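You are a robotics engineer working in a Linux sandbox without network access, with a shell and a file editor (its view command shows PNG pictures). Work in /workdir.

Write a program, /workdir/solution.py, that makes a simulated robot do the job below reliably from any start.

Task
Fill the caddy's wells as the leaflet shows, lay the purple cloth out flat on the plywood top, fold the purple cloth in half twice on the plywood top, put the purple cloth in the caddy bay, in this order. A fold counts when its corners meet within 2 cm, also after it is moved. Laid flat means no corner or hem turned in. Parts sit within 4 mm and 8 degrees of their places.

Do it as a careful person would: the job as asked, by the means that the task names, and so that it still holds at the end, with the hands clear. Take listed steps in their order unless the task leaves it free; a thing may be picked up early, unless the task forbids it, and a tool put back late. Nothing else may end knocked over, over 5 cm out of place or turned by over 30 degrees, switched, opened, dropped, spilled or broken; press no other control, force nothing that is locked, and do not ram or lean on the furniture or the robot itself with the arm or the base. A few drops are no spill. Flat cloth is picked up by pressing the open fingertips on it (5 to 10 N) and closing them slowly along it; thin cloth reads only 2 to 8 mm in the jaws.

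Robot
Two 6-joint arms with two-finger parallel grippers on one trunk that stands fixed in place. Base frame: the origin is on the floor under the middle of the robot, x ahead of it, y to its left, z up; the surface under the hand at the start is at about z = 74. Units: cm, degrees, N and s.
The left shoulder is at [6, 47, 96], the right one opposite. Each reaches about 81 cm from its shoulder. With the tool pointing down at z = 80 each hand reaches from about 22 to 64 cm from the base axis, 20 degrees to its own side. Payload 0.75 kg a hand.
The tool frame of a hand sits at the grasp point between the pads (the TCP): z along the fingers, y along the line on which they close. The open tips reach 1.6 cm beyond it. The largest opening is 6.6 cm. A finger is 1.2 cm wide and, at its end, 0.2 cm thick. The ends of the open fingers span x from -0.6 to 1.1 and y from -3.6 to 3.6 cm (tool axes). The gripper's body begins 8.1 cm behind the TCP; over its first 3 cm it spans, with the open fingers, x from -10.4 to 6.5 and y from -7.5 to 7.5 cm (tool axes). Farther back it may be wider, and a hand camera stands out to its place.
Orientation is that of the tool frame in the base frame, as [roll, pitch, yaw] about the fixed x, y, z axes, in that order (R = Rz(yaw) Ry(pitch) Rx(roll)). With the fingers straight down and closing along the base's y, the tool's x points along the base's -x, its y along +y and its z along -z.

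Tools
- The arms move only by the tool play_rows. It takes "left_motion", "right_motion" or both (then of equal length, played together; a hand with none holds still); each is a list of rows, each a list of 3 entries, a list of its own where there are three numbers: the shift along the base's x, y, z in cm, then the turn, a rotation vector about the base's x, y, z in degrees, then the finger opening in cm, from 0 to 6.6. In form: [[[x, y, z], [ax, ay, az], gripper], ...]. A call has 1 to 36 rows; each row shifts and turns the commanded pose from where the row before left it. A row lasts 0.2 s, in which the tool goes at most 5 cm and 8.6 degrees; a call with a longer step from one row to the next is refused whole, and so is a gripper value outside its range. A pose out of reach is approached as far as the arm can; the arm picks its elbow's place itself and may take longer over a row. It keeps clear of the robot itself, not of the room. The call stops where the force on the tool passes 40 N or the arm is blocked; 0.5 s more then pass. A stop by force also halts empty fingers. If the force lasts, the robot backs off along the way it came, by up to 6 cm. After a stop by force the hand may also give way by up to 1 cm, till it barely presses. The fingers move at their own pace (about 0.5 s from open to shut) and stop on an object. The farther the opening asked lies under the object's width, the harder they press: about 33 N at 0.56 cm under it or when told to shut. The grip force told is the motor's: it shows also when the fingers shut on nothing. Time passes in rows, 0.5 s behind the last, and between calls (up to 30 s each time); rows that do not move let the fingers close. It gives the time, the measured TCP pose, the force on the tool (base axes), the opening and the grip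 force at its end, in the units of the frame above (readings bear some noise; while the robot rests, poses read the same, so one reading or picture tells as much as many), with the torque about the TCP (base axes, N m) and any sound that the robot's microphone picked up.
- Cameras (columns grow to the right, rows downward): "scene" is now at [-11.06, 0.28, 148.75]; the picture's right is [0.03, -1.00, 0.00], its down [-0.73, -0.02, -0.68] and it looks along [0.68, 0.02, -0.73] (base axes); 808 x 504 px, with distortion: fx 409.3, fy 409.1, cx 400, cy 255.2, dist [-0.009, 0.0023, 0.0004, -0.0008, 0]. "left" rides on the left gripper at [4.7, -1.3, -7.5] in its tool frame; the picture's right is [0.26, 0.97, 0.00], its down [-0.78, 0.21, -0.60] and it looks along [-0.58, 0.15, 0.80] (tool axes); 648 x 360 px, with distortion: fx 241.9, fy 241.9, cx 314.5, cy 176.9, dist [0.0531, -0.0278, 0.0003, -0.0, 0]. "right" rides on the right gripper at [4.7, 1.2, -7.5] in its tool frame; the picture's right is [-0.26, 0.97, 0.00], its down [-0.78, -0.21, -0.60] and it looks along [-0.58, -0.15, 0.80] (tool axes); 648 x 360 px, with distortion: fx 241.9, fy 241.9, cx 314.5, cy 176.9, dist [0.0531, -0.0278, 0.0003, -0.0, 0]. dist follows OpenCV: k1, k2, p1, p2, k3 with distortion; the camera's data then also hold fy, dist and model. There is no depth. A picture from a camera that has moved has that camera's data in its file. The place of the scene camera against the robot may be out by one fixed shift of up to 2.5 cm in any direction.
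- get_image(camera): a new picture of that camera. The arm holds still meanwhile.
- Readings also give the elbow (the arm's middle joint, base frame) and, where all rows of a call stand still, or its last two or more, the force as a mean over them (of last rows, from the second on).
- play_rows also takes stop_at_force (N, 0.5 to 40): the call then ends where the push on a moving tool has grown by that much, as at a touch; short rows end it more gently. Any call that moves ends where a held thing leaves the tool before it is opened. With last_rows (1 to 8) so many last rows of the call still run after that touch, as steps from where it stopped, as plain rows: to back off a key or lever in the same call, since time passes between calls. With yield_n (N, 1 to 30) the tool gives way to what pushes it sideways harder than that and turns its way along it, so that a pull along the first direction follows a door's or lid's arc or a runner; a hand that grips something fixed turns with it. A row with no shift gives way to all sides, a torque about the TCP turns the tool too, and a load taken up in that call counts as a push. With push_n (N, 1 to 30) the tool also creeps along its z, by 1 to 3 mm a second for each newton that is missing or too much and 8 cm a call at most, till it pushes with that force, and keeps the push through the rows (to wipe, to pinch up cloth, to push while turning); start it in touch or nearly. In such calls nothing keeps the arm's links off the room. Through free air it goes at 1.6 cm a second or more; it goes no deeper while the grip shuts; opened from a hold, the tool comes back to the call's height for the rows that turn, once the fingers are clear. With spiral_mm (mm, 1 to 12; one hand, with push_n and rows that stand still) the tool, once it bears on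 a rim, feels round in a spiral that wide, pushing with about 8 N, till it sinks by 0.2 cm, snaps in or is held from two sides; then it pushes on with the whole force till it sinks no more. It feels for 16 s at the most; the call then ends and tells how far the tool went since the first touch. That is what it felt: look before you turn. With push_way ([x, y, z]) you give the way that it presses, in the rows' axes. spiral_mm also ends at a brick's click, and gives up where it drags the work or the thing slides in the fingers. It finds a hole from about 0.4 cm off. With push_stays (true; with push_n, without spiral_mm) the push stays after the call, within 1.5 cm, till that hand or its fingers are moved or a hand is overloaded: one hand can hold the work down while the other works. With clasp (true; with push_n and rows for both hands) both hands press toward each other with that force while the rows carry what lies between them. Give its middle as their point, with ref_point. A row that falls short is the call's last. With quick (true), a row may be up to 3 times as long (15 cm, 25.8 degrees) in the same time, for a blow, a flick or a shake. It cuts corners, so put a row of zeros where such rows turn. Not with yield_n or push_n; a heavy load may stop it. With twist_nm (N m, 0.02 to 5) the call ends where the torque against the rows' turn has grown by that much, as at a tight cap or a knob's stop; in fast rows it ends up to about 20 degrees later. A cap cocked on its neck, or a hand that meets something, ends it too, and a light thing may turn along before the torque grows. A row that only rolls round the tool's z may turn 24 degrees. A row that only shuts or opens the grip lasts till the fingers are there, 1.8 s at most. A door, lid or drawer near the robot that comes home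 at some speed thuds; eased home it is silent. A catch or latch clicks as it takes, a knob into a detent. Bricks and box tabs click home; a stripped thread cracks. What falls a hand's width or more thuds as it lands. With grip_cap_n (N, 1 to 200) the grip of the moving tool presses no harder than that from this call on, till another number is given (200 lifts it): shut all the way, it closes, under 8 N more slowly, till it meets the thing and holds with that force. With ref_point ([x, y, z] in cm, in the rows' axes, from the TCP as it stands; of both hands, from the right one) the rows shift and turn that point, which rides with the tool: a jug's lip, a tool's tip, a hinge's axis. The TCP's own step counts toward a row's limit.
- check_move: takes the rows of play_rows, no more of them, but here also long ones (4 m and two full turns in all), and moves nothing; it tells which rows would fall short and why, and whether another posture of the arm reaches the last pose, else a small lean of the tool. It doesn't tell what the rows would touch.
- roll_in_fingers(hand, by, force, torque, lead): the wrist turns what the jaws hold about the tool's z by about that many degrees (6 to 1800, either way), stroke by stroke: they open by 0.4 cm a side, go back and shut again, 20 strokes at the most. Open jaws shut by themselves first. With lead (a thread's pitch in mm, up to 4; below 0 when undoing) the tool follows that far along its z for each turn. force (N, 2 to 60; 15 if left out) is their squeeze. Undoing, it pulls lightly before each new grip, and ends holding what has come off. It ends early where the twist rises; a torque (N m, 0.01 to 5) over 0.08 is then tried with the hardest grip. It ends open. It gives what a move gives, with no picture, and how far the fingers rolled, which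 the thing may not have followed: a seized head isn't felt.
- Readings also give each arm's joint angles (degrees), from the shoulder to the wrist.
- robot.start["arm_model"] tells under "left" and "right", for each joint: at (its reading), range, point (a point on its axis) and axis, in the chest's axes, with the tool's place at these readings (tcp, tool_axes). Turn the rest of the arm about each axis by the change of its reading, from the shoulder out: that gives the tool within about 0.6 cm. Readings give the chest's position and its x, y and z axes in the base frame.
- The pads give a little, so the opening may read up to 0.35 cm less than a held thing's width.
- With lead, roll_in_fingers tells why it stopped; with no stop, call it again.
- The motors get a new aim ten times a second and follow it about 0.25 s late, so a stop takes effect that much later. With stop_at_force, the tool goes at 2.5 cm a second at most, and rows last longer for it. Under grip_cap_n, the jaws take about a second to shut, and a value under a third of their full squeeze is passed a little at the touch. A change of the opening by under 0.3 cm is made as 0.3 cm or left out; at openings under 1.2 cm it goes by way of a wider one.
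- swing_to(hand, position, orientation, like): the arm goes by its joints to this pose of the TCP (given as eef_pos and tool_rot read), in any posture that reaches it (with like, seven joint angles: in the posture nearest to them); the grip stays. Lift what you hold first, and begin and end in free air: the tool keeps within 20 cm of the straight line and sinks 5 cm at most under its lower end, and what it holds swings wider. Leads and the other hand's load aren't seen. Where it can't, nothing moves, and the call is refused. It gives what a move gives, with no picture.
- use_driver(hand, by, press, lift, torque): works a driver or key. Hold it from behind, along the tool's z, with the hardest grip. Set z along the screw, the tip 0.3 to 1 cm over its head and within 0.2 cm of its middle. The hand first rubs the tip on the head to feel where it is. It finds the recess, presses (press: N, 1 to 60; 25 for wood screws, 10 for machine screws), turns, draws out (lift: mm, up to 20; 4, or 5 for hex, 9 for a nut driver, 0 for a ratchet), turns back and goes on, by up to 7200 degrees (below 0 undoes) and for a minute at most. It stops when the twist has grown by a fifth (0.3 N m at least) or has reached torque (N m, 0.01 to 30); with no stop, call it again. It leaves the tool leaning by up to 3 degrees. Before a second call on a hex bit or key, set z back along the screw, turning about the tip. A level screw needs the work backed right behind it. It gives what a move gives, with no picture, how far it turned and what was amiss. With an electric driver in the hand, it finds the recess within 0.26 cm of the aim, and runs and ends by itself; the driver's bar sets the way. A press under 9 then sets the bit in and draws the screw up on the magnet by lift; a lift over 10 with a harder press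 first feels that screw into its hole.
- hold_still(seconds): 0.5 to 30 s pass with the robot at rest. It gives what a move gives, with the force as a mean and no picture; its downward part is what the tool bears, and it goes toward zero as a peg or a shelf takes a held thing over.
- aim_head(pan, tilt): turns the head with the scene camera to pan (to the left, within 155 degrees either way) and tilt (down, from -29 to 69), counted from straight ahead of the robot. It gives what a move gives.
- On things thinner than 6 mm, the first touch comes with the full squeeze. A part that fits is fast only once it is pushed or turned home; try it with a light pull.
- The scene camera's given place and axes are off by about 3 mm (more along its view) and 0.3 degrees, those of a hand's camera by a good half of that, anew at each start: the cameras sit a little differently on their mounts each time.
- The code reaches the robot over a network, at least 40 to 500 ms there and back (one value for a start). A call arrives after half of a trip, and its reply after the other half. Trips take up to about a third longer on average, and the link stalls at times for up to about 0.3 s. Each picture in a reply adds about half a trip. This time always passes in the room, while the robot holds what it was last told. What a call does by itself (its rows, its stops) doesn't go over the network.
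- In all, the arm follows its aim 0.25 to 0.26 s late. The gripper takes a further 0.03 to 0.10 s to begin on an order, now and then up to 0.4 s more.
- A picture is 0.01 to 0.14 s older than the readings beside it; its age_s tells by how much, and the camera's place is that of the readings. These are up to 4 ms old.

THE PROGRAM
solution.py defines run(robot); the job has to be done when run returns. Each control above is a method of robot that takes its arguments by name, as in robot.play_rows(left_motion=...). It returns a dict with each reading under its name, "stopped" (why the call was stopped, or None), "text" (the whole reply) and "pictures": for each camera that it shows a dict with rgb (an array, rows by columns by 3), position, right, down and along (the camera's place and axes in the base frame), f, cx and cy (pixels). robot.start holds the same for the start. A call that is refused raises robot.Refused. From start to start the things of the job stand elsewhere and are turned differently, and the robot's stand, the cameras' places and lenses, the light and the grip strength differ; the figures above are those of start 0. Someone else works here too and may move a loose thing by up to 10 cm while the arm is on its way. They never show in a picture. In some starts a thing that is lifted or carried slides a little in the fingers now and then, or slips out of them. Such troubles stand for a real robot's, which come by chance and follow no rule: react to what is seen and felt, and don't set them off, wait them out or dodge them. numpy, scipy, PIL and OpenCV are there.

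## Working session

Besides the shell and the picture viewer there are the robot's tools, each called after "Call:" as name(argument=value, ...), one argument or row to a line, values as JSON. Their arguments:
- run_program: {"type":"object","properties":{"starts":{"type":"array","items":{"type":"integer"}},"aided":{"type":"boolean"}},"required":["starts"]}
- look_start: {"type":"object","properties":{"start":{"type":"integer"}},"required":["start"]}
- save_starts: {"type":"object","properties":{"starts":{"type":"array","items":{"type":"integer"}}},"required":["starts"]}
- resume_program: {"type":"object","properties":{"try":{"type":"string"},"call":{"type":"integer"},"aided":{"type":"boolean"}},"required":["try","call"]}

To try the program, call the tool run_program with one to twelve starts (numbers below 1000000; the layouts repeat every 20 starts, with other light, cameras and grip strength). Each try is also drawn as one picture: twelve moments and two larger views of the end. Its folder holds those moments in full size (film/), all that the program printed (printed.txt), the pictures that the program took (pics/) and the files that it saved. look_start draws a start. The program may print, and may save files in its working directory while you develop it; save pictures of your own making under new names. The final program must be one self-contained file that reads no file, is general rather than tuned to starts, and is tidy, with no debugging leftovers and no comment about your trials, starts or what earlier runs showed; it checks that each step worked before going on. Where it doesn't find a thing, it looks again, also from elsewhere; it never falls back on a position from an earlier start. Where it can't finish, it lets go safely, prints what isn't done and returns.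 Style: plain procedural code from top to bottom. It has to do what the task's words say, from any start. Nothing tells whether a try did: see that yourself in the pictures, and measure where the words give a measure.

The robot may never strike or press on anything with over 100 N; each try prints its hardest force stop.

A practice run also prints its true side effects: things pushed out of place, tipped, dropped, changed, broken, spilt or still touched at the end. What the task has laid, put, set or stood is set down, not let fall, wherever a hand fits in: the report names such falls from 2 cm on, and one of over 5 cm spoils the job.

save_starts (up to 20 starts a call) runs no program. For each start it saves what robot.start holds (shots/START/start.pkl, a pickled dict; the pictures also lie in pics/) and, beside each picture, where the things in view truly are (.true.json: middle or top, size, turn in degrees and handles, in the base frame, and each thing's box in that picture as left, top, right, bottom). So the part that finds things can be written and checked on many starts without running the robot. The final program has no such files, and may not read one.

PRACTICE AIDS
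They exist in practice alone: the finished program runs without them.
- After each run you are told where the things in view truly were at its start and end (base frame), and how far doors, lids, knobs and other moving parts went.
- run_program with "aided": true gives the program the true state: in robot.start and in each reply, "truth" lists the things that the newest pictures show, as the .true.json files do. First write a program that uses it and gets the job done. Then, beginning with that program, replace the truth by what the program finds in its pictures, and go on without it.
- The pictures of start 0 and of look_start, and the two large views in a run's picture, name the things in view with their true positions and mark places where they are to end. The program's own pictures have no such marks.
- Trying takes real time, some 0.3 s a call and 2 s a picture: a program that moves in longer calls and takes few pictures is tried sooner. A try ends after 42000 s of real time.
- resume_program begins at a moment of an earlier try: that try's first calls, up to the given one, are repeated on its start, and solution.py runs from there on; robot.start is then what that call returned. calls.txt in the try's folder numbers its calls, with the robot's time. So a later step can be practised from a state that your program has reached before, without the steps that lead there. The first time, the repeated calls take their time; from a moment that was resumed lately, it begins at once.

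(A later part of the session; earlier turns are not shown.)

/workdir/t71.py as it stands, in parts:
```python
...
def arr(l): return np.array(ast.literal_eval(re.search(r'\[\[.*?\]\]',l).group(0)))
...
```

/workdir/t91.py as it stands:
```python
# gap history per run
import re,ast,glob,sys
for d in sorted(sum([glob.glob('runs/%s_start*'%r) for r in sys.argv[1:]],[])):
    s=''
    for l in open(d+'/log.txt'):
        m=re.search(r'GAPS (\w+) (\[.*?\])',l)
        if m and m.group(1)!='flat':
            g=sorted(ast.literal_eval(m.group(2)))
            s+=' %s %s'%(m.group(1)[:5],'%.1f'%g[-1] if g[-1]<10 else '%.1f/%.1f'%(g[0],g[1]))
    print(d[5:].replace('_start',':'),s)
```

```bash
cd /workdir && cat t106.py; python3 t106.py 041 044 045 2>&1 | cut -c1-230
```

```text
# t106.py batch... : per run the pinched corners, the dressings, and each corner's curl at the hang
import re,ast,glob,sys,numpy as np
for b in sys.argv[1:]:
  for d in sorted(glob.glob('runs/%s_start*'%b)):
    L=open(d+'/log.txt').read().split('\n')
    ev=[];c=None;flat=None;hang={};laid={};surv=None
    for i,l in enumerate(L):
        if '] SEE' in l and 'open' in l: c=np.array(ast.literal_eval(re.search(r'(\[\[.*\]\])',l)[1]))
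        m=re.search(r'gathered \[\(\[(.*?)\], ([\d.]+),',l)
        if m and 'lay [' in L[i+1]:
            p=np.array(ast.literal_eval(m[1]));dd=np.linalg.norm(c[:,:2]-p[:2],axis=1);k=dd.argmin()
            ev.append('%s%.0f/%.1f'%('abcd'[k],dd[k],float(m[2])) if dd[k]<7 else '-')
        m=re.search(r'corner \[.*short ([\d.]+) view (-?[\d.]+)',l)
        if m and abs(float(m[2]))>150:
            t=re.search(r'true (\w) off ([\d.]+) high (-?[\d.]+)',L[i+1])
            if t: ev.append('<%s in%.1f off%.1f z%.1f>'%(t[1],float(m[1]),float(t[2]),float(t[3])))
        if 'shoved' in l and 'tuck' in L[i-1]: ev.append('HEM')
        if 'SURVEY' in l: surv=re.search(r'SURVEY (\[.*?\])',l)[1]
        if 'GAPS flat' in l: flat=np.array(ast.literal_eval(re.search(r'(\[\[.*\]\])',l)[1]));hang={};laid={}
        for tag,D in(('hang 1',hang),('laid 1',laid)):
            if 'FLAPS '+tag in l:
                for n,v in re.findall(r' ([A-D])(\[[^\]]*\])',l): D[n]=(np.array(ast.literal_eval(v)),'left' in l)
        if 'GAPS fold1' in l and len(hang)==4 and len(laid)==4:
            mid=flat.mean(0);out=[]
            for k,n in enumerate('ABCD'):
                o=[x for x in 'ABCD' if x!=n and hang[x][1]==hang[n][1]][0]
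                dh=hang[n][0]-hang[o][0];dl=laid[n][0]-laid[o][0];sg=1 if hang[n][1] else -1
                short=(-dl[0]-dl[1]*sg)/2**.5;hs=(dh[2]-dh[1]*sg)/2**.5
                if hs>0.7 or short>1.1: out.append('%s %s%s h%.1f l%.1f%s'%(n,'n' if flat[k,0]<mid[0] else 'f','L' if hang[n][1] else 'R',hs,short,'**' if short>1.5 else ''))
            print(d[10+4:],' '.join(ev),'=>',' | '.join(out), surv and [round(x) for x in ast.literal_eval(surv)] or '');break
101 d5/0.8 b3/0.5 d7/0.4 b5/0.4 d3/0.2 HEM => B fL h0.8 l0.4 
103 d1/0.8 b3/1.1 d1/0.8 a1/0.3 c2/0.9 b1/0.2 b2/0.4 d2/0.2 <A in0.5 off0.7 z1.2> <A in0.3 off0.7 z1.3> <B in2.3 off4.6 z1.7> <A in0.2 off1.9 z1.6> =>  
107 d3/0.2 c3/0.2 a6/0.8 c3/0.2 b3/0.2 d3/0.2 => B nR h1.5 l1.0 
109 d3/0.2 =>  
113 d3/0.2 b3/0.2 => D fR h0.8 l-0.4 
115 d2/0.4 b4/0.2 d2/0.3 HEM => B fR h1.1 l0.5 | D nL h2.3 l2.2** 
116 d5/0.3 b2/0.2 HEM =>  
119 d2/0.8 HEM =>  
140 d3/0.2 <B in1.4 off2.2 z0.0> => B nL h1.4 l1.9** 
141 d6/0.8 b3/0.3 d2/0.2 <D in0.8 off1.8 z0.9> => D nL h1.3 l0.7 
142 d1/0.8 b2/0.3 <C in0.2 off0.8 z1.0> a3/0.3 => D fR h1.4 l0.4 
143 d2/0.9 b3/0.4 <B in0.6 off1.2 z0.0> => B fL h0.8 l0.0 
144 d3/0.3 =>  
145 d3/0.3 b3/0.2 HEM <D in0.1 off1.0 z0.9> => B nR h0.8 l1.6** 
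146 d4/0.4 b2/0.3 =>  
147 d4/0.9 => D fR h0.8 l0.1 
148 d3/1.1 b2/0.2 HEM <B in0.1 off1.6 z1.7> =>  
149 d3/0.2 => D fR h0.8 l0.1 
150 d2/0.3 => D fR h0.8 l-0.1 
152 d3/0.8 b3/0.2 HEM =>  [109, 95, 103, 110]
153 d6/0.8 b3/0.2 HEM =>  [101, 93, 98, 98]
154 d3/0.7 b3/0.1 d5/0.8 c3/0.3 <D in1.3 off1.8 z0.0> HEM HEM => D fR h4.0 l2.3** [101, 105, 99, 126]
155 d2/0.4 a5/0.9 c3/0.2 <D in3.0 off6.4 z0.0> => D fL h2.1 l1.9** [106, 104, 100, 115]
156 d4/0.9 b3/1.1 d3/0.2 d2/0.2 HEM => D nL h0.8 l0.6 [98, 98, 88, 93]
157 d4/0.8 a3/0.3 - b1/0.8 d5/0.9 - c3/0.2 - c3/0.2 HEM <B in1.3 off2.1 z0.0> => B fL h1.9 l0.0 [114, 101, 94, 92]
158 d3/0.3 => B nR h1.3 l2.5** [104, 98, 93, 87]
159 d2/0.8 a3/0.2 =>  [112, 90, 86, 97]
160 d3/0.2 - a3/0.2 c7/0.9 d2/0.2 a3/0.2 <B in1.1 off1.1 z0.0> => B fR h0.8 l0.6 | D nL h0.8 l0.2 [100, 99, 87, 120]
161 d5/0.9 b2/0.1 a2/0.2 =>  [112, 105, 100, 106]
162 d1/0.8 b3/0.9 <D in0.3 off1.9 z1.6> =>  [93, 98, 99, 92]
163 d1/0.7 b3/0.8 a1/0.2 HEM => D fR h1.1 l-0.1 [90, 89, 93, 96]
```

```bash
cd /workdir && python3 t91.py 041 044 045 2>&1 | cut -c1-230
```

```text
041:101  fold1 0.4/0.7 shove 0.4/0.6 fold2 2.7 turne 2.7 turne 2.8 shove 2.7 shove 2.6 bay 2.1 end 2.1
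041:102  end 3.7/9.3
041:103  fold1 1.0/1.1 shove 1.0/1.4 fold2 1.6 turne 1.6 turne 1.6 shove 1.8 shove 1.7 bay 1.7 end 1.7
041:107  fold1 0.7/2.3 shove 0.6/2.3 shove 0.7/2.1 fold2 1.9 turne 1.6 turne 1.6 shove 1.7 bay 0.8 end 0.8
041:108  end 7.8/9.1
041:109  fold1 0.7/0.9 shove 0.7/1.0 shove 0.8/1.1 fold2 1.1 turne 1.2 turne 1.2 shove 1.2 shove 1.1 bay 1.2 end 1.2
041:111  end 2.8/8.1
041:112  fold1 28.9/28.9 fold2 28.9/28.9 end 24.1/26.2
041:113  fold1 0.5/0.5 shove 0.6/1.1 fold2 0.8 turne 0.9 turne 0.9 shove 1.3 bay 1.0 end 1.0
041:115  fold1 0.5/2.2 shove 0.4/2.1 fold2 2.1 turne 2.3 turne 2.3 shove 2.3 shove 2.2 bay 3.1 end 3.1
041:116  fold1 0.5/0.6 shove 0.5/0.7 fold2 0.8 turne 0.7 turne 0.7 shove 0.8 shove 0.7 bay 0.8 end 0.8
041:119  fold1 0.4/0.5 shove 0.4/0.5 fold2 1.5 turne 1.4 turne 1.3 shove 1.3 shove 1.3 bay 0.8 end 0.8
044:140  fold1 0.3/1.9 shove 0.4/1.8 shove 0.4/1.9 shove 0.4/2.2 fold2 2.1 turne 2.3 turne 2.4 shove 2.5 bay 2.5 end 2.5
044:141  fold1 0.3/0.9 fold2 0.3/0.9 fold1 0.5/1.5 fold2 0.5/1.5 fold1 0.6/1.0 shove 0.6/1.5 shove 0.5/1.5 fold2 1.1 turne 1.0 turne 1.0 shove 1.1 shove 1.0 bay 1.4 end 1.4
044:142  fold1 0.7/1.3 shove 0.7/1.3 fold2 1.3 turne 1.2 turne 1.2 shove 1.3 bay 1.5 end 1.5
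044:143  fold1 0.4/1.2 shove 0.4/1.2 fold2 1.4 turne 1.3 turne 1.2 shove 1.2 shove 1.4 bay 1.1 end 1.1
044:144  fold1 0.7/0.9 shove 0.8/0.9 fold2 1.7 turne 1.6 turne 1.6 shove 1.7 shove 1.6 bay 1.3 end 1.3
044:145  fold1 0.5/2.5 shove 0.6/2.4 fold2 2.3 turne 2.2 turne 2.2 shove 2.3 bay 2.1 bay 2.1 end 2.1
044:146  fold1 0.3/0.7 shove 0.3/0.6 fold2 1.0 turne 0.9 turne 0.9 shove 1.1 shove 1.2 bay 1.1 bay 1.4 end 1.4
044:147  fold1 0.5/0.8 shove 0.5/1.1 fold2 1.6 turne 1.6 turne 1.5 shove 1.6 shove 1.5 bay 0.9 end 0.9
044:148  fold1 0.4/0.8 shove 0.4/0.7 fold2 1.3 turne 1.3 turne 1.2 shove 1.3 bay 1.0 end 1.0
044:149  fold1 0.8/0.8 shove 0.8/1.0 fold2 0.9 turne 1.3 turne 1.5 shove 2.0 shove 2.0 bay 2.2 end 2.2
044:150  fold1 0.3/1.6 shove 0.2/1.6 fold2 1.5 turne 1.5 turne 1.3 shove 1.2 shove 1.6 bay 1.2 end 1.2
044:151  end 5.7/17.9
045:152  surve 28.5/29.1 fold1 0.8/0.9 shove 0.8/0.8 fold2 1.4 turne 1.3 turne 1.3 shove 1.4 shove 1.4 bay 1.0 end 1.0
045:153  surve 28.8/29.1 fold1 0.3/0.5 shove 0.4/0.7 fold2 0.9 turne 1.2 turne 1.0 shove 1.2 bay 1.3 end 1.3
045:154  surve 29.1/29.4 surve 28.6/28.9 fold1 0.7/2.6 shove 0.9/2.6 fold2 2.7 turne 2.8 turne 3.0 shove 3.2 bay 3.7 end 3.7
045:155  surve 29.1/29.2 fold1 0.2/2.0 shove 0.2/2.2 fold2 2.5 turne 2.3 turne 2.1 shove 2.1 bay 2.6 end 2.6
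045:156  surve 28.9/29.2 fold1 0.6/0.6 shove 0.6/0.7 fold2 0.9 turne 0.9 turne 0.8 shove 1.4 shove 1.3 bay 1.3 end 1.3
045:157  surve 28.5/28.9 fold1 0.3/0.7 shove 0.2/0.7 fold2 3.1 turne 3.1 turne 3.2 shove 3.7 bay 3.4 end 3.4
045:158  surve 29.1/29.2 fold1 0.6/2.5 shove 0.7/2.5 shove 0.7/2.4 fold2 3.2 turne 3.1 turne 3.1 shove 3.0 bay 2.5 end 2.5
045:159  surve 28.8/29.1 fold1 0.5/0.5 shove 0.5/0.5 fold2 1.4 turne 1.3 turne 1.2 shove 1.3 shove 2.0 bay 1.8 end 1.8
045:160  surve 28.9/29.0 surve 28.9/29.0 surve 28.6/28.7 fold1 0.6/0.7 shove 0.6/1.1 fold2 1.7 turne 1.5 turne 1.6 shove 2.5 shove 2.1 bay 1.9 end 1.9
045:161  surve 29.2/29.5 fold1 0.5/0.8 shove 0.4/0.7 fold2 1.2 turne 0.9 turne 0.9 shove 0.9 shove 0.8 bay 0.8 end 0.8
045:162  surve 29.3/29.5 fold1 0.4/1.0 shove 0.4/1.0 fold2 1.1 turne 0.8 turne 0.8 shove 1.0 shove 0.9 bay 0.8 end 0.8
045:163  surve 28.5/29.2 fold1 0.4/0.7 shove 0.4/1.1 fold2 1.4 turne 1.4 turne 1.3 shove 1.3 bay 2.5 end 2.5
```

```bash
cd /workdir && cat t108.py; python3 t108.py 041 044 045 2>&1 | cut -c1-260
```

```text
# stage-wise creep of the two upper layers (y outward at the open end; x outward at the hems' side; z)
import re,ast,glob,sys,numpy as np
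from t71 import arr
out={}
for d in sorted(sum([glob.glob('runs/%s_start*'%r) for r in sys.argv[1:]],[])):
    L=open(d+'/log.txt').read().split('\n');st={};pos={}
    for l in L:
        if 'GAPS flat' in l:
            c=arr(l);m=c.mean(0);pos={('F' if c[i,0]>m[0] else 'N')+('L' if c[i,1]>m[1] else 'R'):i for i in range(4)};st={}
        elif 'GAPS fold2' in l: st['f2']=arr(l)*[1,-1,1]
        elif 'f2' in st:
            if 'GAPS turned' in l:
                if 't1' not in st: st['t1']=arr(l)[:,[1,0,2]]*[1,1,1]
                else: st['t2']=arr(l)*[-1,1,1]
            elif 'GAPS shoved' in l: st['sh']=arr(l)*[-1,1,1]
            elif 'GAPS bay' in l and 'bay' not in st: st['bay']=arr(l)*[-1,1,1]
            m=re.search(r'FLAPS (shut|hung 3|landed 3|laid 3) left.*?A(\[.*?\]) B(\[.*?\]) C(\[.*?\]) D(\[.*?\])',l)
            if m: st[m[1]]=np.array([ast.literal_eval(m[k]) for k in (2,3,4,5)])*[-1,1,1]
    keys=('f2','t1','t2','sh','shut','laid 3','bay')
    if all(k in st for k in keys) and len(pos)==4 and np.ptp(st['f2'],axis=0).max()<5:
        row=''
        for k in keys:
            c=st[k][[pos[p] for p in ('NR','FR','FL','NL')]]; c=c-c[:2].mean(0); out.setdefault(k,[]).append(c[2:])
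            row+=' %s %+.1f,%+.1f'%(k[:4],c[3,0],c[3,1])
        print(d[14:],row)
for k,v in out.items(): print(k,np.mean(v,0).round(2).tolist(),np.std(v,0).round(2).tolist())
101  f2 +0.0,-0.4 t1 +0.1,-0.9 t2 +0.2,-1.0 sh +0.3,-0.5 shut +0.6,-0.6 laid +0.5,-1.1 bay +0.6,-1.1
103  f2 -0.2,+0.5 t1 -0.2,+0.5 t2 -0.2,+0.5 sh -0.4,+0.5 shut -0.3,+0.4 laid +0.3,-1.1 bay +0.1,-1.1
107  f2 -0.9,+1.3 t1 -0.5,+1.2 t2 -0.5,+1.2 sh -0.6,+1.2 shut -0.7,+1.2 laid -0.2,+0.0 bay -0.4,+0.2
109  f2 -0.2,+0.4 t1 -0.1,+0.3 t2 +0.0,+0.3 sh +0.0,+0.3 shut +0.0,+0.1 laid +0.3,-0.5 bay +0.1,-0.8
113  f2 -0.3,+0.1 t1 -0.3,+0.0 t2 -0.3,+0.0 sh -0.3,+0.1 shut -0.3,-0.2 laid -0.3,-2.2 bay -0.0,-0.8
115  f2 -0.9,-1.4 t1 -1.1,-1.4 t2 -1.1,-1.5 sh -0.9,-1.5 shut -1.0,-1.6 laid -0.2,-2.5 bay -0.6,-2.8
116  f2 -0.2,+0.5 t1 -0.0,+0.4 t2 +0.1,+0.3 sh +0.1,+0.2 shut +0.2,-0.1 laid +0.5,-0.9 bay +0.2,-0.5
119  f2 -0.6,+1.4 t1 -0.2,+1.3 t2 -0.2,+1.2 sh -0.3,+1.1 shut -0.6,+1.1 laid +0.0,-0.1 bay -0.1,+0.3
140  f2 -1.5,-1.4 t1 -1.9,-1.0 t2 -1.9,-1.2 sh -1.7,-1.2 shut -1.5,-1.8 laid -0.8,-2.2 bay -1.1,-2.1
141  f2 -0.4,+0.6 t1 -0.1,+0.6 t2 -0.1,+0.6 sh -0.2,+0.5 shut -0.2,+0.5 laid -0.2,+0.2 bay -0.4,+0.0
142  f2 -0.3,+0.2 t1 -0.5,+0.2 t2 -0.2,+0.0 sh -0.3,+0.0 shut -0.1,-0.7 laid +0.7,-1.5 bay +0.2,-0.7
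143  f2 +0.0,+1.0 t1 +0.2,+0.3 t2 +0.2,+0.4 sh +0.2,+0.5 shut +0.3,+0.2 laid +1.2,-1.4 bay +0.1,-0.1
144  f2 -0.3,+1.2 t1 +0.0,+1.0 t2 +0.1,+0.9 sh +0.1,+0.9 shut -0.1,+0.9 laid +0.1,+0.1 bay +0.2,+0.3
145  f2 +0.1,+0.6 t1 +0.2,+0.4 t2 +0.1,+0.3 sh +0.2,+0.5 shut +0.3,+0.0 laid +2.1,-1.4 bay +0.2,-0.9
146  f2 -0.5,-0.1 t1 -0.5,-0.1 t2 -0.5,-0.2 sh -0.5,-0.2 shut -0.3,-0.3 laid -0.2,-0.9 bay -0.1,-0.6
147  f2 -0.5,+1.5 t1 -0.3,+1.5 t2 -0.2,+1.2 sh -0.4,+1.3 shut -0.3,+1.1 laid +1.0,-0.3 bay +0.5,-0.2
148  f2 +0.5,+0.6 t1 +0.8,+0.3 t2 +0.7,+0.2 sh +0.8,+0.5 shut +0.8,+0.4 laid +1.0,-0.5 bay +0.7,-0.4
149  f2 -0.5,+0.2 t1 -0.2,-0.7 t2 +0.1,-1.1 sh +0.1,-0.9 shut +0.5,-1.2 laid +1.2,-1.8 bay +0.8,-1.9
150  f2 -1.0,+0.7 t1 -0.9,+0.6 t2 -0.7,+0.5 sh -0.6,+0.6 shut -0.5,+0.1 laid +0.1,-2.0 bay -0.3,-0.8
152  f2 -0.1,+0.8 t1 +0.2,+0.6 t2 +0.2,+0.5 sh +0.3,+0.5 shut +0.2,+0.6 laid +0.5,-1.1 bay +0.2,-0.2
153  f2 -0.4,+0.5 t1 +0.2,-0.5 t2 +0.2,-0.6 sh +0.3,-0.5 shut +0.3,-0.6 laid +0.4,-0.7 bay +0.4,-1.0
154  f2 +0.4,-0.1 t1 +1.2,-0.9 t2 +1.0,-1.4 sh +1.2,-1.0 shut +1.5,-1.1 laid +1.9,-1.5 bay +1.9,-1.8
155  f2 -0.2,+1.2 t1 +0.0,+1.2 t2 +0.2,+1.0 sh +0.0,+1.0 shut -0.2,+0.8 laid +0.1,-1.6 bay +0.2,-0.0
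156  f2 -0.6,+0.6 t1 -0.5,+0.5 t2 -0.5,+0.5 sh -0.6,+0.4 shut -0.5,+0.2 laid +0.2,-1.1 bay -0.3,-1.2
157  f2 -0.2,-0.3 t1 -0.2,-0.5 t2 -0.1,-0.5 sh -0.0,-0.0 shut +0.1,-0.6 laid +0.5,-2.5 bay +0.1,-1.3
158  f2 +0.4,+1.9 t1 +0.8,+1.6 t2 +0.9,+1.5 sh +0.7,+1.6 shut +0.5,+1.6 laid +0.7,+0.2 bay +0.8,+0.5
159  f2 +0.1,+0.2 t1 +0.4,-0.0 t2 +0.5,-0.2 sh +0.6,+0.2 shut +0.9,-0.3 laid +1.3,-1.4 bay +0.7,-0.8
160  f2 -0.8,-0.1 t1 -0.7,+0.0 t2 -0.6,-0.1 sh -0.5,+0.1 shut -0.5,-0.2 laid +0.2,-2.4 bay -0.5,-1.3
161  f2 -0.4,+0.9 t1 -0.1,+0.8 t2 -0.1,+0.7 sh -0.1,+0.6 shut -0.2,+0.6 laid +0.4,-0.7 bay +0.1,-0.5
162  f2 -0.9,+0.6 t1 -0.5,+0.5 t2 -0.5,+0.4 sh -0.4,+0.4 shut -0.5,-0.1 laid +0.2,-1.1 bay -0.1,-0.4
163  f2 +0.2,+0.5 t1 +0.5,+0.0 t2 +0.5,+0.0 sh +0.5,+0.2 shut +0.5,+0.1 laid +1.8,-1.2 bay +1.4,-1.6
f2 [[0.05, 0.61, 0.32], [-0.33, 0.46, 0.67]] [[0.53, 0.78, 0.44], [0.44, 0.72, 0.55]]
t1 [[0.18, 0.55, 0.33], [-0.13, 0.27, 0.67]] [[0.62, 0.71, 0.43], [0.58, 0.75, 0.54]]
t2 [[0.18, 0.47, 0.33], [-0.1, 0.14, 0.68]] [[0.61, 0.72, 0.42], [0.56, 0.78, 0.53]]
sh [[0.13, 0.55, 0.41], [-0.07, 0.24, 0.91]] [[0.53, 0.67, 0.63], [0.55, 0.72, 0.65]]
shut [[0.06, 0.46, 0.62], [-0.04, 0.01, 1.28]] [[0.56, 0.74, 0.6], [0.59, 0.8, 0.63]]
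laid 3 [[0.5, -0.38, 0.94], [0.49, -1.14, 1.46]] [[0.65, 0.81, 0.54], [0.66, 0.79, 0.92]]
bay [[0.23, -0.14, 0.46], [0.18, -0.76, 0.74]] [[0.63, 0.66, 0.38], [0.58, 0.75, 0.51]]
```

```bash
cd /workdir && cat > t110.py <<'EOF'
# decomposition of the second fold's error along the strip
import re,ast,glob,sys,numpy as np
from t71 import arr
rows=[]
for d in sorted(sum([glob.glob('runs/%s_start*'%r) for r in sys.argv[1:]],[])):
    L=open(d+'/log.txt').read().split('\n');st={};pos={}
    for l in L:
        if 'GAPS flat' in l:
            c=arr(l);m=c.mean(0);pos={('F' if c[i,0]>m[0] else 'N')+('L' if c[i,1]>m[1] else 'R'):i for i in range(4)};st={}
        elif 'GAPS fold2' in l and 'f2' not in st: st['f2']=arr(l)
        elif 'f2' not in st:
            m=re.search(r'FLAPS (open|shut|arc 2|laid 2) left tip (\[.*?\]) hold ([\d.]+) A(\[.*?\]) B(\[.*?\]) C(\[.*?\]) D(\[.*?\])',l)
            if m: st[m[1]]=np.array([ast.literal_eval(m[k]) for k in (4,5,6,7)]); st[m[1]+'tip']=np.array(ast.literal_eval(m[2])); st[m[1]+'h']=float(m[3])
            m=re.search(r'overhang (-?[\d.]+)',l)
            if m: st['over']=float(m[1])
            m=re.search(r'DRIFT (\[.*?\])',l)
            if m: st['drift']=ast.literal_eval(m[1])
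    if all(k in st for k in ('shut','laid 2','f2')) and len(pos)==4:
        o=[pos[p] for p in ('NR','FR','FL','NL')]
        s,a,f=st['shut'][o],st['laid 2'][o],st['f2'][o]
        low=f[:2].mean(0)
        r=[st['over'],s[2,1],s[3,1],s[0,1],s[1,1],a[0,1],a[1,1],a[2,1],a[3,1],-(f[2,1]-low[1]),-(f[3,1]-low[1]),f[2,2]-74.1,f[3,2]-74.1,f[2,0]-low[0],f[3,0]-low[0]]
        rows.append(r)
        print(d[14:],'over %.1f depth %.1f %.1f right %.1f %.1f | laid: lower %.1f %.1f upper %.1f %.1f | f2 y %.1f %.1f z %.1f %.1f x %.1f %.1f'%tuple(r),'hold',st['shuth'],st['laid 2h'],'drift',st['drift'], 'z %.1f'%(st['laid 2tip'][2]-74))
print(np.mean(rows,0).round(2));print(np.std(rows,0).round(2))
EOF
python3 t110.py 041 044 045
```

```text
101 over 1.9 depth 0.2 0.9 right -28.5 -28.8 | laid: lower -0.9 -1.2 upper 1.0 -1.3 | f2 y -2.2 -0.4 z 0.3 0.3 x -1.3 0.0 hold 0.23 0.23 drift [0.0, -0.0] z 1.6
103 over 1.8 depth 1.3 1.3 right -28.1 -27.5 | laid: lower -0.9 -0.6 upper -2.2 -0.9 | f2 y 1.3 0.5 z 0.0 0.8 x 0.4 -0.2 hold 0.32 0.26 drift [-0.01, -0.04] z 1.6
107 over 2.1 depth 1.8 2.1 right -27.0 -27.6 | laid: lower -0.6 -1.2 upper -2.1 -2.3 | f2 y 1.2 1.3 z 0.5 0.5 x -0.1 -0.9 hold 0.24 0.24 drift [-0.13, 0.1] z 1.7
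109 over 2.0 depth 2.1 1.9 right -27.9 -27.5 | laid: lower -1.3 -1.0 upper -1.7 -1.6 | f2 y 0.7 0.4 z 0.3 0.5 x 0.6 -0.2 hold 0.25 0.25 drift [0.03, -0.03] z 1.6
113 over 2.0 depth 1.3 1.3 right -28.6 -28.6 | laid: lower -1.6 -1.6 upper -2.0 -1.6 | f2 y 0.4 0.1 z 0.2 0.6 x 0.1 -0.3 hold 0.25 0.25 drift [0.02, -0.01] z 1.7
115 over 1.9 depth 0.4 -1.0 right -29.1 -28.8 | laid: lower -1.0 -0.8 upper -1.1 0.4 | f2 y 0.2 -1.4 z 0.6 0.6 x 0.5 -0.9 hold 0.22 0.22 drift [0.05, 0.03] z 1.6
116 over 1.7 depth 1.2 1.1 right -28.4 -28.3 | laid: lower -0.9 -0.8 upper -1.5 -1.1 | f2 y 0.7 0.5 z 0.2 0.4 x 0.2 -0.2 hold 0.24 0.24 drift [0.0, -0.01] z 1.6
119 over 1.6 depth 1.6 1.8 right -27.9 -28.0 | laid: lower -0.2 -0.4 upper -1.5 -1.4 | f2 y 1.3 1.4 z 0.0 0.2 x -0.2 -0.6 hold 0.23 0.23 drift [-0.0, -0.02] z 1.7
140 over 2.4 depth 1.8 0.2 right -28.0 -27.9 | laid: lower -1.7 -1.6 upper -2.0 -0.5 | f2 y 0.4 -1.4 z 0.5 0.5 x -0.4 -1.5 hold 0.24 0.22 drift [0.01, 0.0] z 1.6
141 over 2.0 depth 1.4 1.7 right -27.9 -28.2 | laid: lower -0.9 -1.3 upper -2.0 -1.3 | f2 y 0.9 0.6 z 0.0 0.7 x -0.0 -0.4 hold 0.24 0.22 drift [0.2, -0.02] z 1.8
142 over 2.0 depth 1.6 1.2 right -28.4 -27.6 | laid: lower -1.3 -0.6 upper -1.9 -1.2 | f2 y 0.9 0.2 z 0.8 0.9 x 0.1 -0.3 hold 0.22 0.19 drift [0.07, 0.02] z 1.6
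143 over 1.9 depth 1.1 1.2 right -28.4 -28.3 | laid: lower -0.9 -0.7 upper -1.0 -1.3 | f2 y 0.9 1.0 z 0.5 0.6 x 0.3 0.0 hold 0.27 0.27 drift [0.09, 0.01] z 1.8
144 over 1.8 depth 1.9 2.3 right -27.4 -27.9 | laid: lower -0.5 -1.0 upper -2.1 -2.1 | f2 y 1.4 1.2 z 0.3 0.5 x 0.1 -0.3 hold 0.24 0.24 drift [-0.02, -0.05] z 1.6
145 over 1.6 depth 1.2 1.1 right -28.6 -28.1 | laid: lower -1.2 -0.8 upper -1.8 -0.8 | f2 y 1.0 0.6 z 0.1 1.0 x 0.4 0.1 hold 0.32 0.29 drift [0.0, -0.01] z 1.6
146 over 2.1 depth 1.6 1.5 right -28.0 -28.1 | laid: lower -1.1 -1.1 upper -1.1 -0.9 | f2 y 0.4 -0.1 z 0.8 0.8 x 0.1 -0.5 hold 0.25 0.25 drift [0.01, -0.03] z 1.5
147 over 1.7 depth 1.1 1.1 right -28.2 -28.0 | laid: lower -0.3 -0.4 upper -1.5 -1.0 | f2 y 1.5 1.5 z 0.1 0.4 x 0.3 -0.5 hold 0.23 0.26 drift [-0.03, 0.03] z 1.7
148 over 1.9 depth 1.2 1.4 right -28.3 -28.4 | laid: lower -1.1 -1.2 upper -1.9 -1.7 | f2 y 0.8 0.6 z 0.2 0.5 x 0.8 0.5 hold 0.26 0.26 drift [0.12, -0.05] z 1.6
149 over 2.0 depth 1.9 1.6 right -28.0 -27.6 | laid: lower -1.5 -1.1 upper -1.7 -1.2 | f2 y 0.7 0.2 z 0.2 0.5 x 0.0 -0.5 hold 0.26 0.26 drift [-0.0, 0.0] z 1.7
150 over 1.9 depth -0.2 0.2 right -29.5 -29.5 | laid: lower -0.4 -0.6 upper -1.3 -1.2 | f2 y 0.6 0.7 z 0.1 0.9 x -0.1 -1.0 hold 0.24 0.24 drift [0.03, 0.0] z 1.6
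152 over 1.8 depth 1.3 1.9 right -27.7 -28.1 | laid: lower -0.7 -1.3 upper -1.2 -1.5 | f2 y 0.7 0.8 z 0.7 0.7 x 0.3 -0.1 hold 0.24 0.24 drift [-0.0, 0.04] z 1.6
153 over 2.1 depth 1.6 1.5 right -28.3 -28.1 | laid: lower -1.6 -1.5 upper -2.0 -2.0 | f2 y 0.8 0.5 z 0.4 0.5 x 0.0 -0.4 hold 0.27 0.27 drift [0.01, -0.01] z 1.6
154 over 1.9 depth 1.2 1.6 right -27.9 -27.7 | laid: lower -1.3 -1.6 upper -1.5 -1.4 | f2 y 0.1 -0.1 z 0.4 0.8 x 0.9 0.4 hold 0.22 0.22 drift [0.01, 0.01] z 1.5
155 over 1.7 depth 0.4 2.2 right -27.5 -27.6 | laid: lower -0.5 -0.7 upper 0.4 -0.2 | f2 y -0.6 1.2 z 1.3 2.1 x -1.3 -0.2 hold 0.34 0.28 drift [0.0, 0.0] z 1.5
156 over 1.8 depth 1.9 1.8 right -28.0 -27.7 | laid: lower -0.9 -0.8 upper -1.4 -1.2 | f2 y 0.9 0.6 z 0.3 0.5 x 0.0 -0.6 hold 0.23 0.22 drift [0.0, 0.0] z 1.7
157 over 1.7 depth 0.8 1.0 right -28.8 -28.7 | laid: lower -1.7 -1.7 upper -0.1 -0.6 | f2 y -1.2 -0.3 z 2.3 3.1 x -0.9 -0.2 hold 0.31 0.29 drift [0.04, 0.03] z 1.5
158 over 1.8 depth 1.6 2.0 right -26.4 -28.0 | laid: lower 0.6 -1.0 upper -1.8 -1.9 | f2 y 1.8 1.9 z 0.4 0.6 x 0.9 0.4 hold 0.26 0.24 drift [0.01, -0.0] z 1.5
159 over 1.7 depth 1.0 1.1 right -28.1 -28.1 | laid: lower -0.6 -0.8 upper -1.1 -0.7 | f2 y 0.5 0.2 z 0.6 1.3 x 0.5 0.1 hold 0.24 0.21 drift [0.01, -0.05] z 1.6
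160 over 1.9 depth 1.3 1.1 right -28.5 -28.0 | laid: lower -1.3 -0.8 upper -1.2 -0.8 | f2 y 0.2 -0.1 z 0.6 1.5 x -0.2 -0.8 hold 0.28 0.3 drift [-0.0, 0.0] z 1.3
161 over 1.7 depth 1.3 1.5 right -28.1 -28.2 | laid: lower -0.6 -0.5 upper -1.3 -1.4 | f2 y 0.8 0.9 z 0.3 0.6 x 0.0 -0.4 hold 0.26 0.26 drift [0.05, -0.02] z 1.6
162 over 2.0 depth 1.3 1.8 right -27.9 -28.0 | laid: lower -1.2 -1.3 upper -1.8 -1.6 | f2 y 0.6 0.6 z 0.1 0.4 x -0.6 -0.9 hold 0.25 0.25 drift [0.02, 0.0] z 1.6
163 over 1.8 depth 0.8 0.7 right -29.1 -29.0 | laid: lower -0.6 -0.6 upper -1.8 -1.0 | f2 y 1.2 0.5 z 0.4 1.0 x 0.4 0.2 hold 0.23 0.23 drift [-0.0, -0.01] z 1.6
[  1.88   1.26   1.33 -28.15 -28.13  -0.93  -0.99  -1.43  -1.2    0.61
   0.46   0.44   0.78   0.05  -0.33]
[0.16 0.52 0.66 0.59 0.46 0.49 0.37 0.71 0.55 0.78 0.72 0.44 0.56 0.53
 0.44]
```

```bash
cd /workdir && cat > t111.py <<'EOF'
# all four corners through the transport, relative to the lower two (x outward at the hems, y outward at the open end, z)
import re,ast,glob,sys,numpy as np
from t71 import arr
for d in sorted(sum([glob.glob('runs/'+r+'*') for r in sys.argv[1:]],[])):
    L=open(d+'/log.txt').read().split('\n');st={};pos={}
    for l in L:
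        if 'GAPS flat' in l:
            c=arr(l);m=c.mean(0);pos={('F' if c[i,0]>m[0] else 'N')+('L' if c[i,1]>m[1] else 'R'):i for i in range(4)};st={}
        elif 'GAPS fold2' in l: st['f2']=arr(l)*[1,-1,1]
        elif 'f2' in st:
            if 'GAPS shoved' in l: st['sh']=arr(l)*[-1,1,1]
            elif 'GAPS bay' in l: st['bay']=arr(l)*[-1,1,1]
            m=re.search(r'FLAPS (shut|hung 3|landed 3|laid 3) left.*?A(\[.*?\]) B(\[.*?\]) C(\[.*?\]) D(\[.*?\])',l)
            if m: st[m[1]]=np.array([ast.literal_eval(m[k]) for k in (2,3,4,5)])*[-1,1,1]+[0,0,74.1]
    if 'bay' not in st: continue
    print(d[5:],[l[l.index('grip'):] for l in L if '] grip [' in l][-1:])
    for k,v in st.items():
        c=v[[pos[p] for p in ('NR','FR','FL','NL')]]; m=c[:2].mean(0); 
        print('   %-9s'%k,' '.join('%s %+.1f,%+.1f,%.1f'%(n,*(p-[m[0],m[1],74.1])) for n,p in zip(('NR','FR','FL','NL'),c)), ' lower at %.1f %.1f'%tuple(m[:2]))
EOF
python3 t111.py 044_start149 045_start163 045_start159 045_start160 041_start103 044_start142 045_start153 045_start156 045_start161
```

```text
041_start103 ['grip [-1.8, 5.86] [-1.82, 5.54] 0 -10']
   f2        NR -0.4,+0.1,0.5 FR +0.5,-0.2,0.6 FL +0.4,+1.3,0.0 NL -0.2,+0.5,0.8  lower at 40.8 -42.5
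   sh        NR -0.4,+0.1,-0.2 FR +0.3,-0.1,0.0 FL +0.0,+0.9,-1.2 NL -0.4,+0.5,0.4  lower at -27.6 71.0
   shut      NR -0.4,+0.1,0.0 FR +0.4,-0.0,0.0 FL -0.2,+0.9,-1.0 NL -0.3,+0.4,1.0  lower at 5.3 1.6
   hung 3    NR -0.4,+0.0,18.9 FR +0.5,+0.0,18.7 FL -0.2,+1.4,18.7 NL -0.8,-3.0,19.9  lower at 5.3 1.7
   landed 3  NR -0.5,+0.0,11.7 FR +0.5,+0.0,11.4 FL -0.3,+1.4,11.7 NL -0.5,-3.1,12.7  lower at 5.2 2.0
   laid 3    NR -0.5,+0.1,2.1 FR +0.5,-0.1,1.8 FL +0.3,+0.8,1.8 NL +0.3,-1.1,3.5  lower at 4.8 2.4
   bay       NR -0.4,+0.2,0.7 FR +0.4,-0.1,0.7 FL +0.4,+0.2,0.6 NL +0.1,-1.1,1.5  lower at -21.8 3.0
044_start142 ['grip [-1.8, 5.75] [-1.58, 5.52] 0 0']
   f2        NR -0.3,+0.3,0.1 FR +0.3,-0.4,0.8 FL +0.1,+0.9,0.8 NL -0.3,+0.2,0.9  lower at 41.2 -45.0
   sh        NR -0.3,+0.3,-0.4 FR +0.3,-0.3,0.6 FL +0.2,+0.7,0.4 NL -0.3,+0.0,0.5  lower at -27.8 74.7
   shut      NR -0.4,+0.3,0.6 FR +0.3,-0.3,1.1 FL +0.0,+0.7,1.5 NL -0.1,-0.7,2.2  lower at 5.6 2.1
   hung 3    NR -0.6,+0.6,19.8 FR +0.6,-0.7,18.9 FL +0.8,-1.5,20.8 NL +0.4,-2.1,20.3  lower at 5.0 2.4
   landed 3  NR -0.5,+0.4,12.2 FR +0.5,-0.5,11.4 FL +0.8,-1.3,13.5 NL +0.5,-2.1,13.1  lower at 4.9 2.7
   laid 3    NR -0.3,+0.5,1.9 FR +0.4,-0.4,2.1 FL +0.7,-0.1,3.6 NL +0.7,-1.5,3.9  lower at 4.8 2.8
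   bay       NR -0.4,+0.3,0.5 FR +0.4,-0.3,1.0 FL +0.6,+0.0,1.2 NL +0.2,-0.7,1.3  lower at -28.6 6.1
044_start149 ['grip [-1.8, 5.69] [-1.73, 5.62] 0 0']
   f2        NR -0.1,+0.2,0.0 FR +0.1,-0.2,0.2 FL +0.0,+0.7,0.2 NL -0.5,+0.2,0.5  lower at 43.2 -42.9
   sh        NR -0.2,+0.1,-1.0 FR +0.1,-0.1,-0.1 FL +0.2,+0.3,-0.1 NL +0.1,-0.9,0.7  lower at -29.1 72.0
   shut      NR -0.2,+0.1,-0.2 FR +0.2,-0.1,0.4 FL +0.3,+0.1,0.5 NL +0.5,-1.2,0.9  lower at 5.5 2.4
   hung 3    NR -0.5,+0.4,18.7 FR +0.4,-0.4,18.3 FL +0.6,-0.2,18.7 NL +0.6,-1.0,18.1  lower at 4.7 3.3
   landed 3  NR -0.4,+0.2,11.0 FR +0.3,-0.2,11.2 FL +0.3,-0.1,11.8 NL +0.6,-1.1,10.9  lower at 4.6 3.4
   laid 3    NR -0.2,+0.2,1.1 FR +0.2,-0.2,1.8 FL +1.1,-0.5,2.2 NL +1.2,-1.8,1.8  lower at 4.3 3.5
   bay       NR -0.2,+0.0,0.4 FR +0.2,-0.0,0.5 FL +0.6,-0.5,0.6 NL +0.8,-1.9,1.0  lower at -34.4 3.8
045_start153 ['grip [-1.8, 5.69] [-1.74, 5.45] 0 0']
   f2        NR -0.1,+0.0,0.0 FR +0.1,-0.1,0.2 FL +0.0,+0.8,0.4 NL -0.4,+0.5,0.5  lower at 41.9 -33.0
   sh        NR -0.1,+0.1,-0.3 FR +0.1,-0.1,-0.2 FL +0.1,+0.5,0.1 NL +0.3,-0.5,0.6  lower at -28.0 62.9
   shut      NR -0.1,+0.1,0.0 FR +0.1,-0.1,0.1 FL +0.2,+0.5,0.3 NL +0.3,-0.6,0.6  lower at 5.3 1.8
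   hung 3    NR -0.4,+0.3,15.7 FR +0.4,-0.3,15.8 FL +0.8,+0.1,16.5 NL +0.8,-0.8,16.1  lower at 4.0 3.2
   landed 3  NR -0.1,+0.1,10.0 FR +0.1,-0.1,10.0 FL +0.5,-0.1,10.8 NL +0.5,-0.6,10.0  lower at 4.4 3.4
   laid 3    NR -0.0,+0.1,2.3 FR +0.0,-0.1,2.3 FL +0.2,+0.1,2.9 NL +0.4,-0.7,2.3  lower at 5.0 2.6
   bay       NR -0.2,+0.0,0.5 FR +0.1,-0.0,0.6 FL +0.1,+0.2,0.9 NL +0.4,-1.0,1.0  lower at -32.0 -6.5
045_start156 ['grip [-1.8, 5.72] [-1.71, 5.69] 0 0']
   f2        NR +0.0,+0.1,0.0 FR +0.0,-0.0,0.2 FL +0.0,+0.9,0.3 NL -0.6,+0.6,0.5  lower at 42.1 -44.0
   sh        NR -0.1,-0.0,-0.8 FR +0.1,+0.0,0.0 FL +0.1,+0.8,0.0 NL -0.6,+0.4,0.3  lower at -27.9 72.5
   shut      NR -0.1,+0.1,0.0 FR +0.0,-0.1,0.2 FL +0.0,+0.6,0.4 NL -0.5,+0.2,0.9  lower at 5.7 2.0
   hung 3    NR -0.2,+0.4,18.8 FR +0.2,-0.4,18.9 FL +0.2,-0.4,20.0 NL -0.2,-0.9,19.7  lower at 5.3 2.1
   landed 3  NR -0.3,+0.4,11.6 FR +0.3,-0.4,11.7 FL +0.4,-0.4,12.6 NL +0.0,-1.1,12.2  lower at 5.0 2.6
   laid 3    NR -0.2,+0.2,1.1 FR +0.2,-0.2,1.9 FL +0.3,-0.2,2.0 NL +0.2,-1.1,2.4  lower at 4.8 3.2
   bay       NR -0.1,+0.0,0.4 FR +0.1,-0.1,0.6 FL +0.1,-0.4,0.8 NL -0.3,-1.2,0.9  lower at -28.2 4.7
045_start159 ['grip [-1.8, 5.85] [-1.54, 5.45] 0 0']
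   f2        NR -0.1,-0.0,0.0 FR +0.1,+0.0,0.2 FL +0.5,+0.5,0.6 NL +0.1,+0.2,1.3  lower at 42.8 -40.2
   sh        NR -0.2,-0.2,-1.0 FR +0.2,+0.2,-0.3 FL +0.7,+0.4,0.0 NL +0.6,+0.2,0.8  lower at -29.7 70.4
   shut      NR -0.2,-0.1,-0.3 FR +0.2,+0.1,0.3 FL +0.8,+0.2,1.1 NL +0.9,-0.3,1.8  lower at 5.0 2.0
   hung 3    NR -1.0,+0.4,17.0 FR +1.0,-0.4,18.3 FL +1.9,-1.0,19.1 NL +2.0,-2.6,19.9  lower at 3.5 3.1
   landed 3  NR -1.1,+0.6,10.9 FR +1.1,-0.7,11.9 FL +1.7,-1.0,12.1 NL +2.0,-2.2,12.2  lower at 3.6 3.0
   laid 3    NR -0.4,+0.0,1.4 FR +0.4,-0.0,2.2 FL +1.1,-0.4,2.7 NL +1.3,-1.4,3.4  lower at 4.3 2.8
   bay       NR -0.2,-0.1,0.4 FR +0.2,+0.1,0.6 FL +0.6,-0.2,1.1 NL +0.7,-0.8,1.7  lower at -34.5 1.2
045_start160 ['grip [-1.8, 5.65] [-1.87, 5.55] 0 0']
   f2        NR -0.1,+0.2,0.0 FR +0.1,-0.2,0.2 FL -0.2,+0.2,0.6 NL -0.8,-0.1,1.5  lower at 40.6 -36.0
   sh        NR -0.1,+0.1,-0.9 FR +0.1,-0.1,-0.4 FL -0.1,+0.3,0.2 NL -0.5,+0.1,1.2  lower at -27.8 66.0
   shut      NR -0.0,+0.2,-0.5 FR +0.1,-0.2,-0.2 FL -0.1,+0.2,0.5 NL -0.5,-0.2,1.8  lower at 5.3 1.7
   hung 3    NR -0.5,+0.8,18.2 FR +0.5,-0.8,17.4 FL +1.4,-2.1,19.2 NL +1.1,-4.3,19.6  lower at 3.5 3.8
   landed 3  NR +0.0,+0.4,11.2 FR -0.1,-0.4,10.7 FL +1.1,-2.1,11.9 NL +0.8,-4.8,12.4  lower at 3.7 3.6
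   laid 3    NR -0.0,+0.3,1.5 FR +0.0,-0.3,1.4 FL +0.4,-0.9,2.6 NL +0.2,-2.4,3.5  lower at 4.5 2.8
   bay       NR -0.2,+0.2,0.4 FR +0.1,-0.2,0.4 FL -0.1,-0.6,1.0 NL -0.5,-1.3,1.6  lower at -28.0 -2.8
045_start161 ['grip [-1.8, 5.91] [-1.85, 5.97] 0 0']
   f2        NR -0.2,+0.0,0.0 FR +0.2,+0.0,0.1 FL +0.0,+0.8,0.3 NL -0.4,+0.9,0.6  lower at 45.0 -36.4
   sh        NR -0.2,+0.0,0.0 FR +0.2,+0.0,0.1 FL +0.1,+0.7,0.3 NL -0.1,+0.6,0.5  lower at -31.9 64.7
   shut      NR -0.2,+0.0,0.0 FR +0.2,+0.0,0.1 FL -0.0,+0.7,0.6 NL -0.2,+0.6,0.9  lower at 5.8 1.1
   hung 3    NR -0.2,+0.1,18.2 FR +0.2,-0.1,18.4 FL +0.1,+0.4,19.0 NL -0.1,-0.2,20.0  lower at 5.3 1.1
   landed 3  NR -0.2,+0.2,10.3 FR +0.2,-0.1,10.1 FL +0.7,-0.9,11.8 NL +0.7,-2.2,13.0  lower at 4.5 2.5
   laid 3    NR -0.2,+0.1,0.8 FR +0.2,-0.0,0.7 FL +0.4,-0.3,1.9 NL +0.4,-0.7,2.7  lower at 4.6 2.3
   bay       NR -0.2,+0.0,0.4 FR +0.2,+0.0,0.6 FL +0.1,-0.2,0.7 NL +0.1,-0.5,0.9  lower at -37.1 -3.6
045_start163 ['grip [-1.8, 5.96] [-1.83, 6.17] 0 0']
   f2        NR -0.1,+0.0,0.0 FR +0.1,-0.0,0.2 FL +0.4,+1.2,0.4 NL +0.2,+0.5,1.0  lower at 41.2 -39.8
   sh        NR -0.1,+0.0,0.0 FR +0.1,-0.0,0.1 FL +0.5,+1.0,0.2 NL +0.5,+0.2,1.1  lower at -27.9 69.0
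   shut      NR -0.1,+0.1,0.0 FR +0.1,-0.0,0.2 FL +0.5,+1.2,0.7 NL +0.5,+0.1,1.3  lower at 5.1 0.6
   hung 3    NR -0.2,+0.1,18.9 FR +0.1,-0.1,18.9 FL +0.5,+0.5,19.8 NL +0.7,-0.9,19.4  lower at 4.6 2.2
   landed 3  NR -0.1,+0.1,11.6 FR +0.2,-0.1,11.6 FL +0.7,+0.3,12.6 NL +0.8,-0.7,12.0  lower at 4.3 2.5
   laid 3    NR -0.1,+0.2,1.2 FR +0.0,-0.1,1.3 FL +1.8,-0.0,1.7 NL +1.8,-1.2,1.6  lower at 3.2 3.0
   bay       NR -0.1,+0.1,0.4 FR +0.1,-0.1,0.6 FL +1.3,-0.4,0.8 NL +1.4,-1.6,1.4  lower at -24.6 1.8
```

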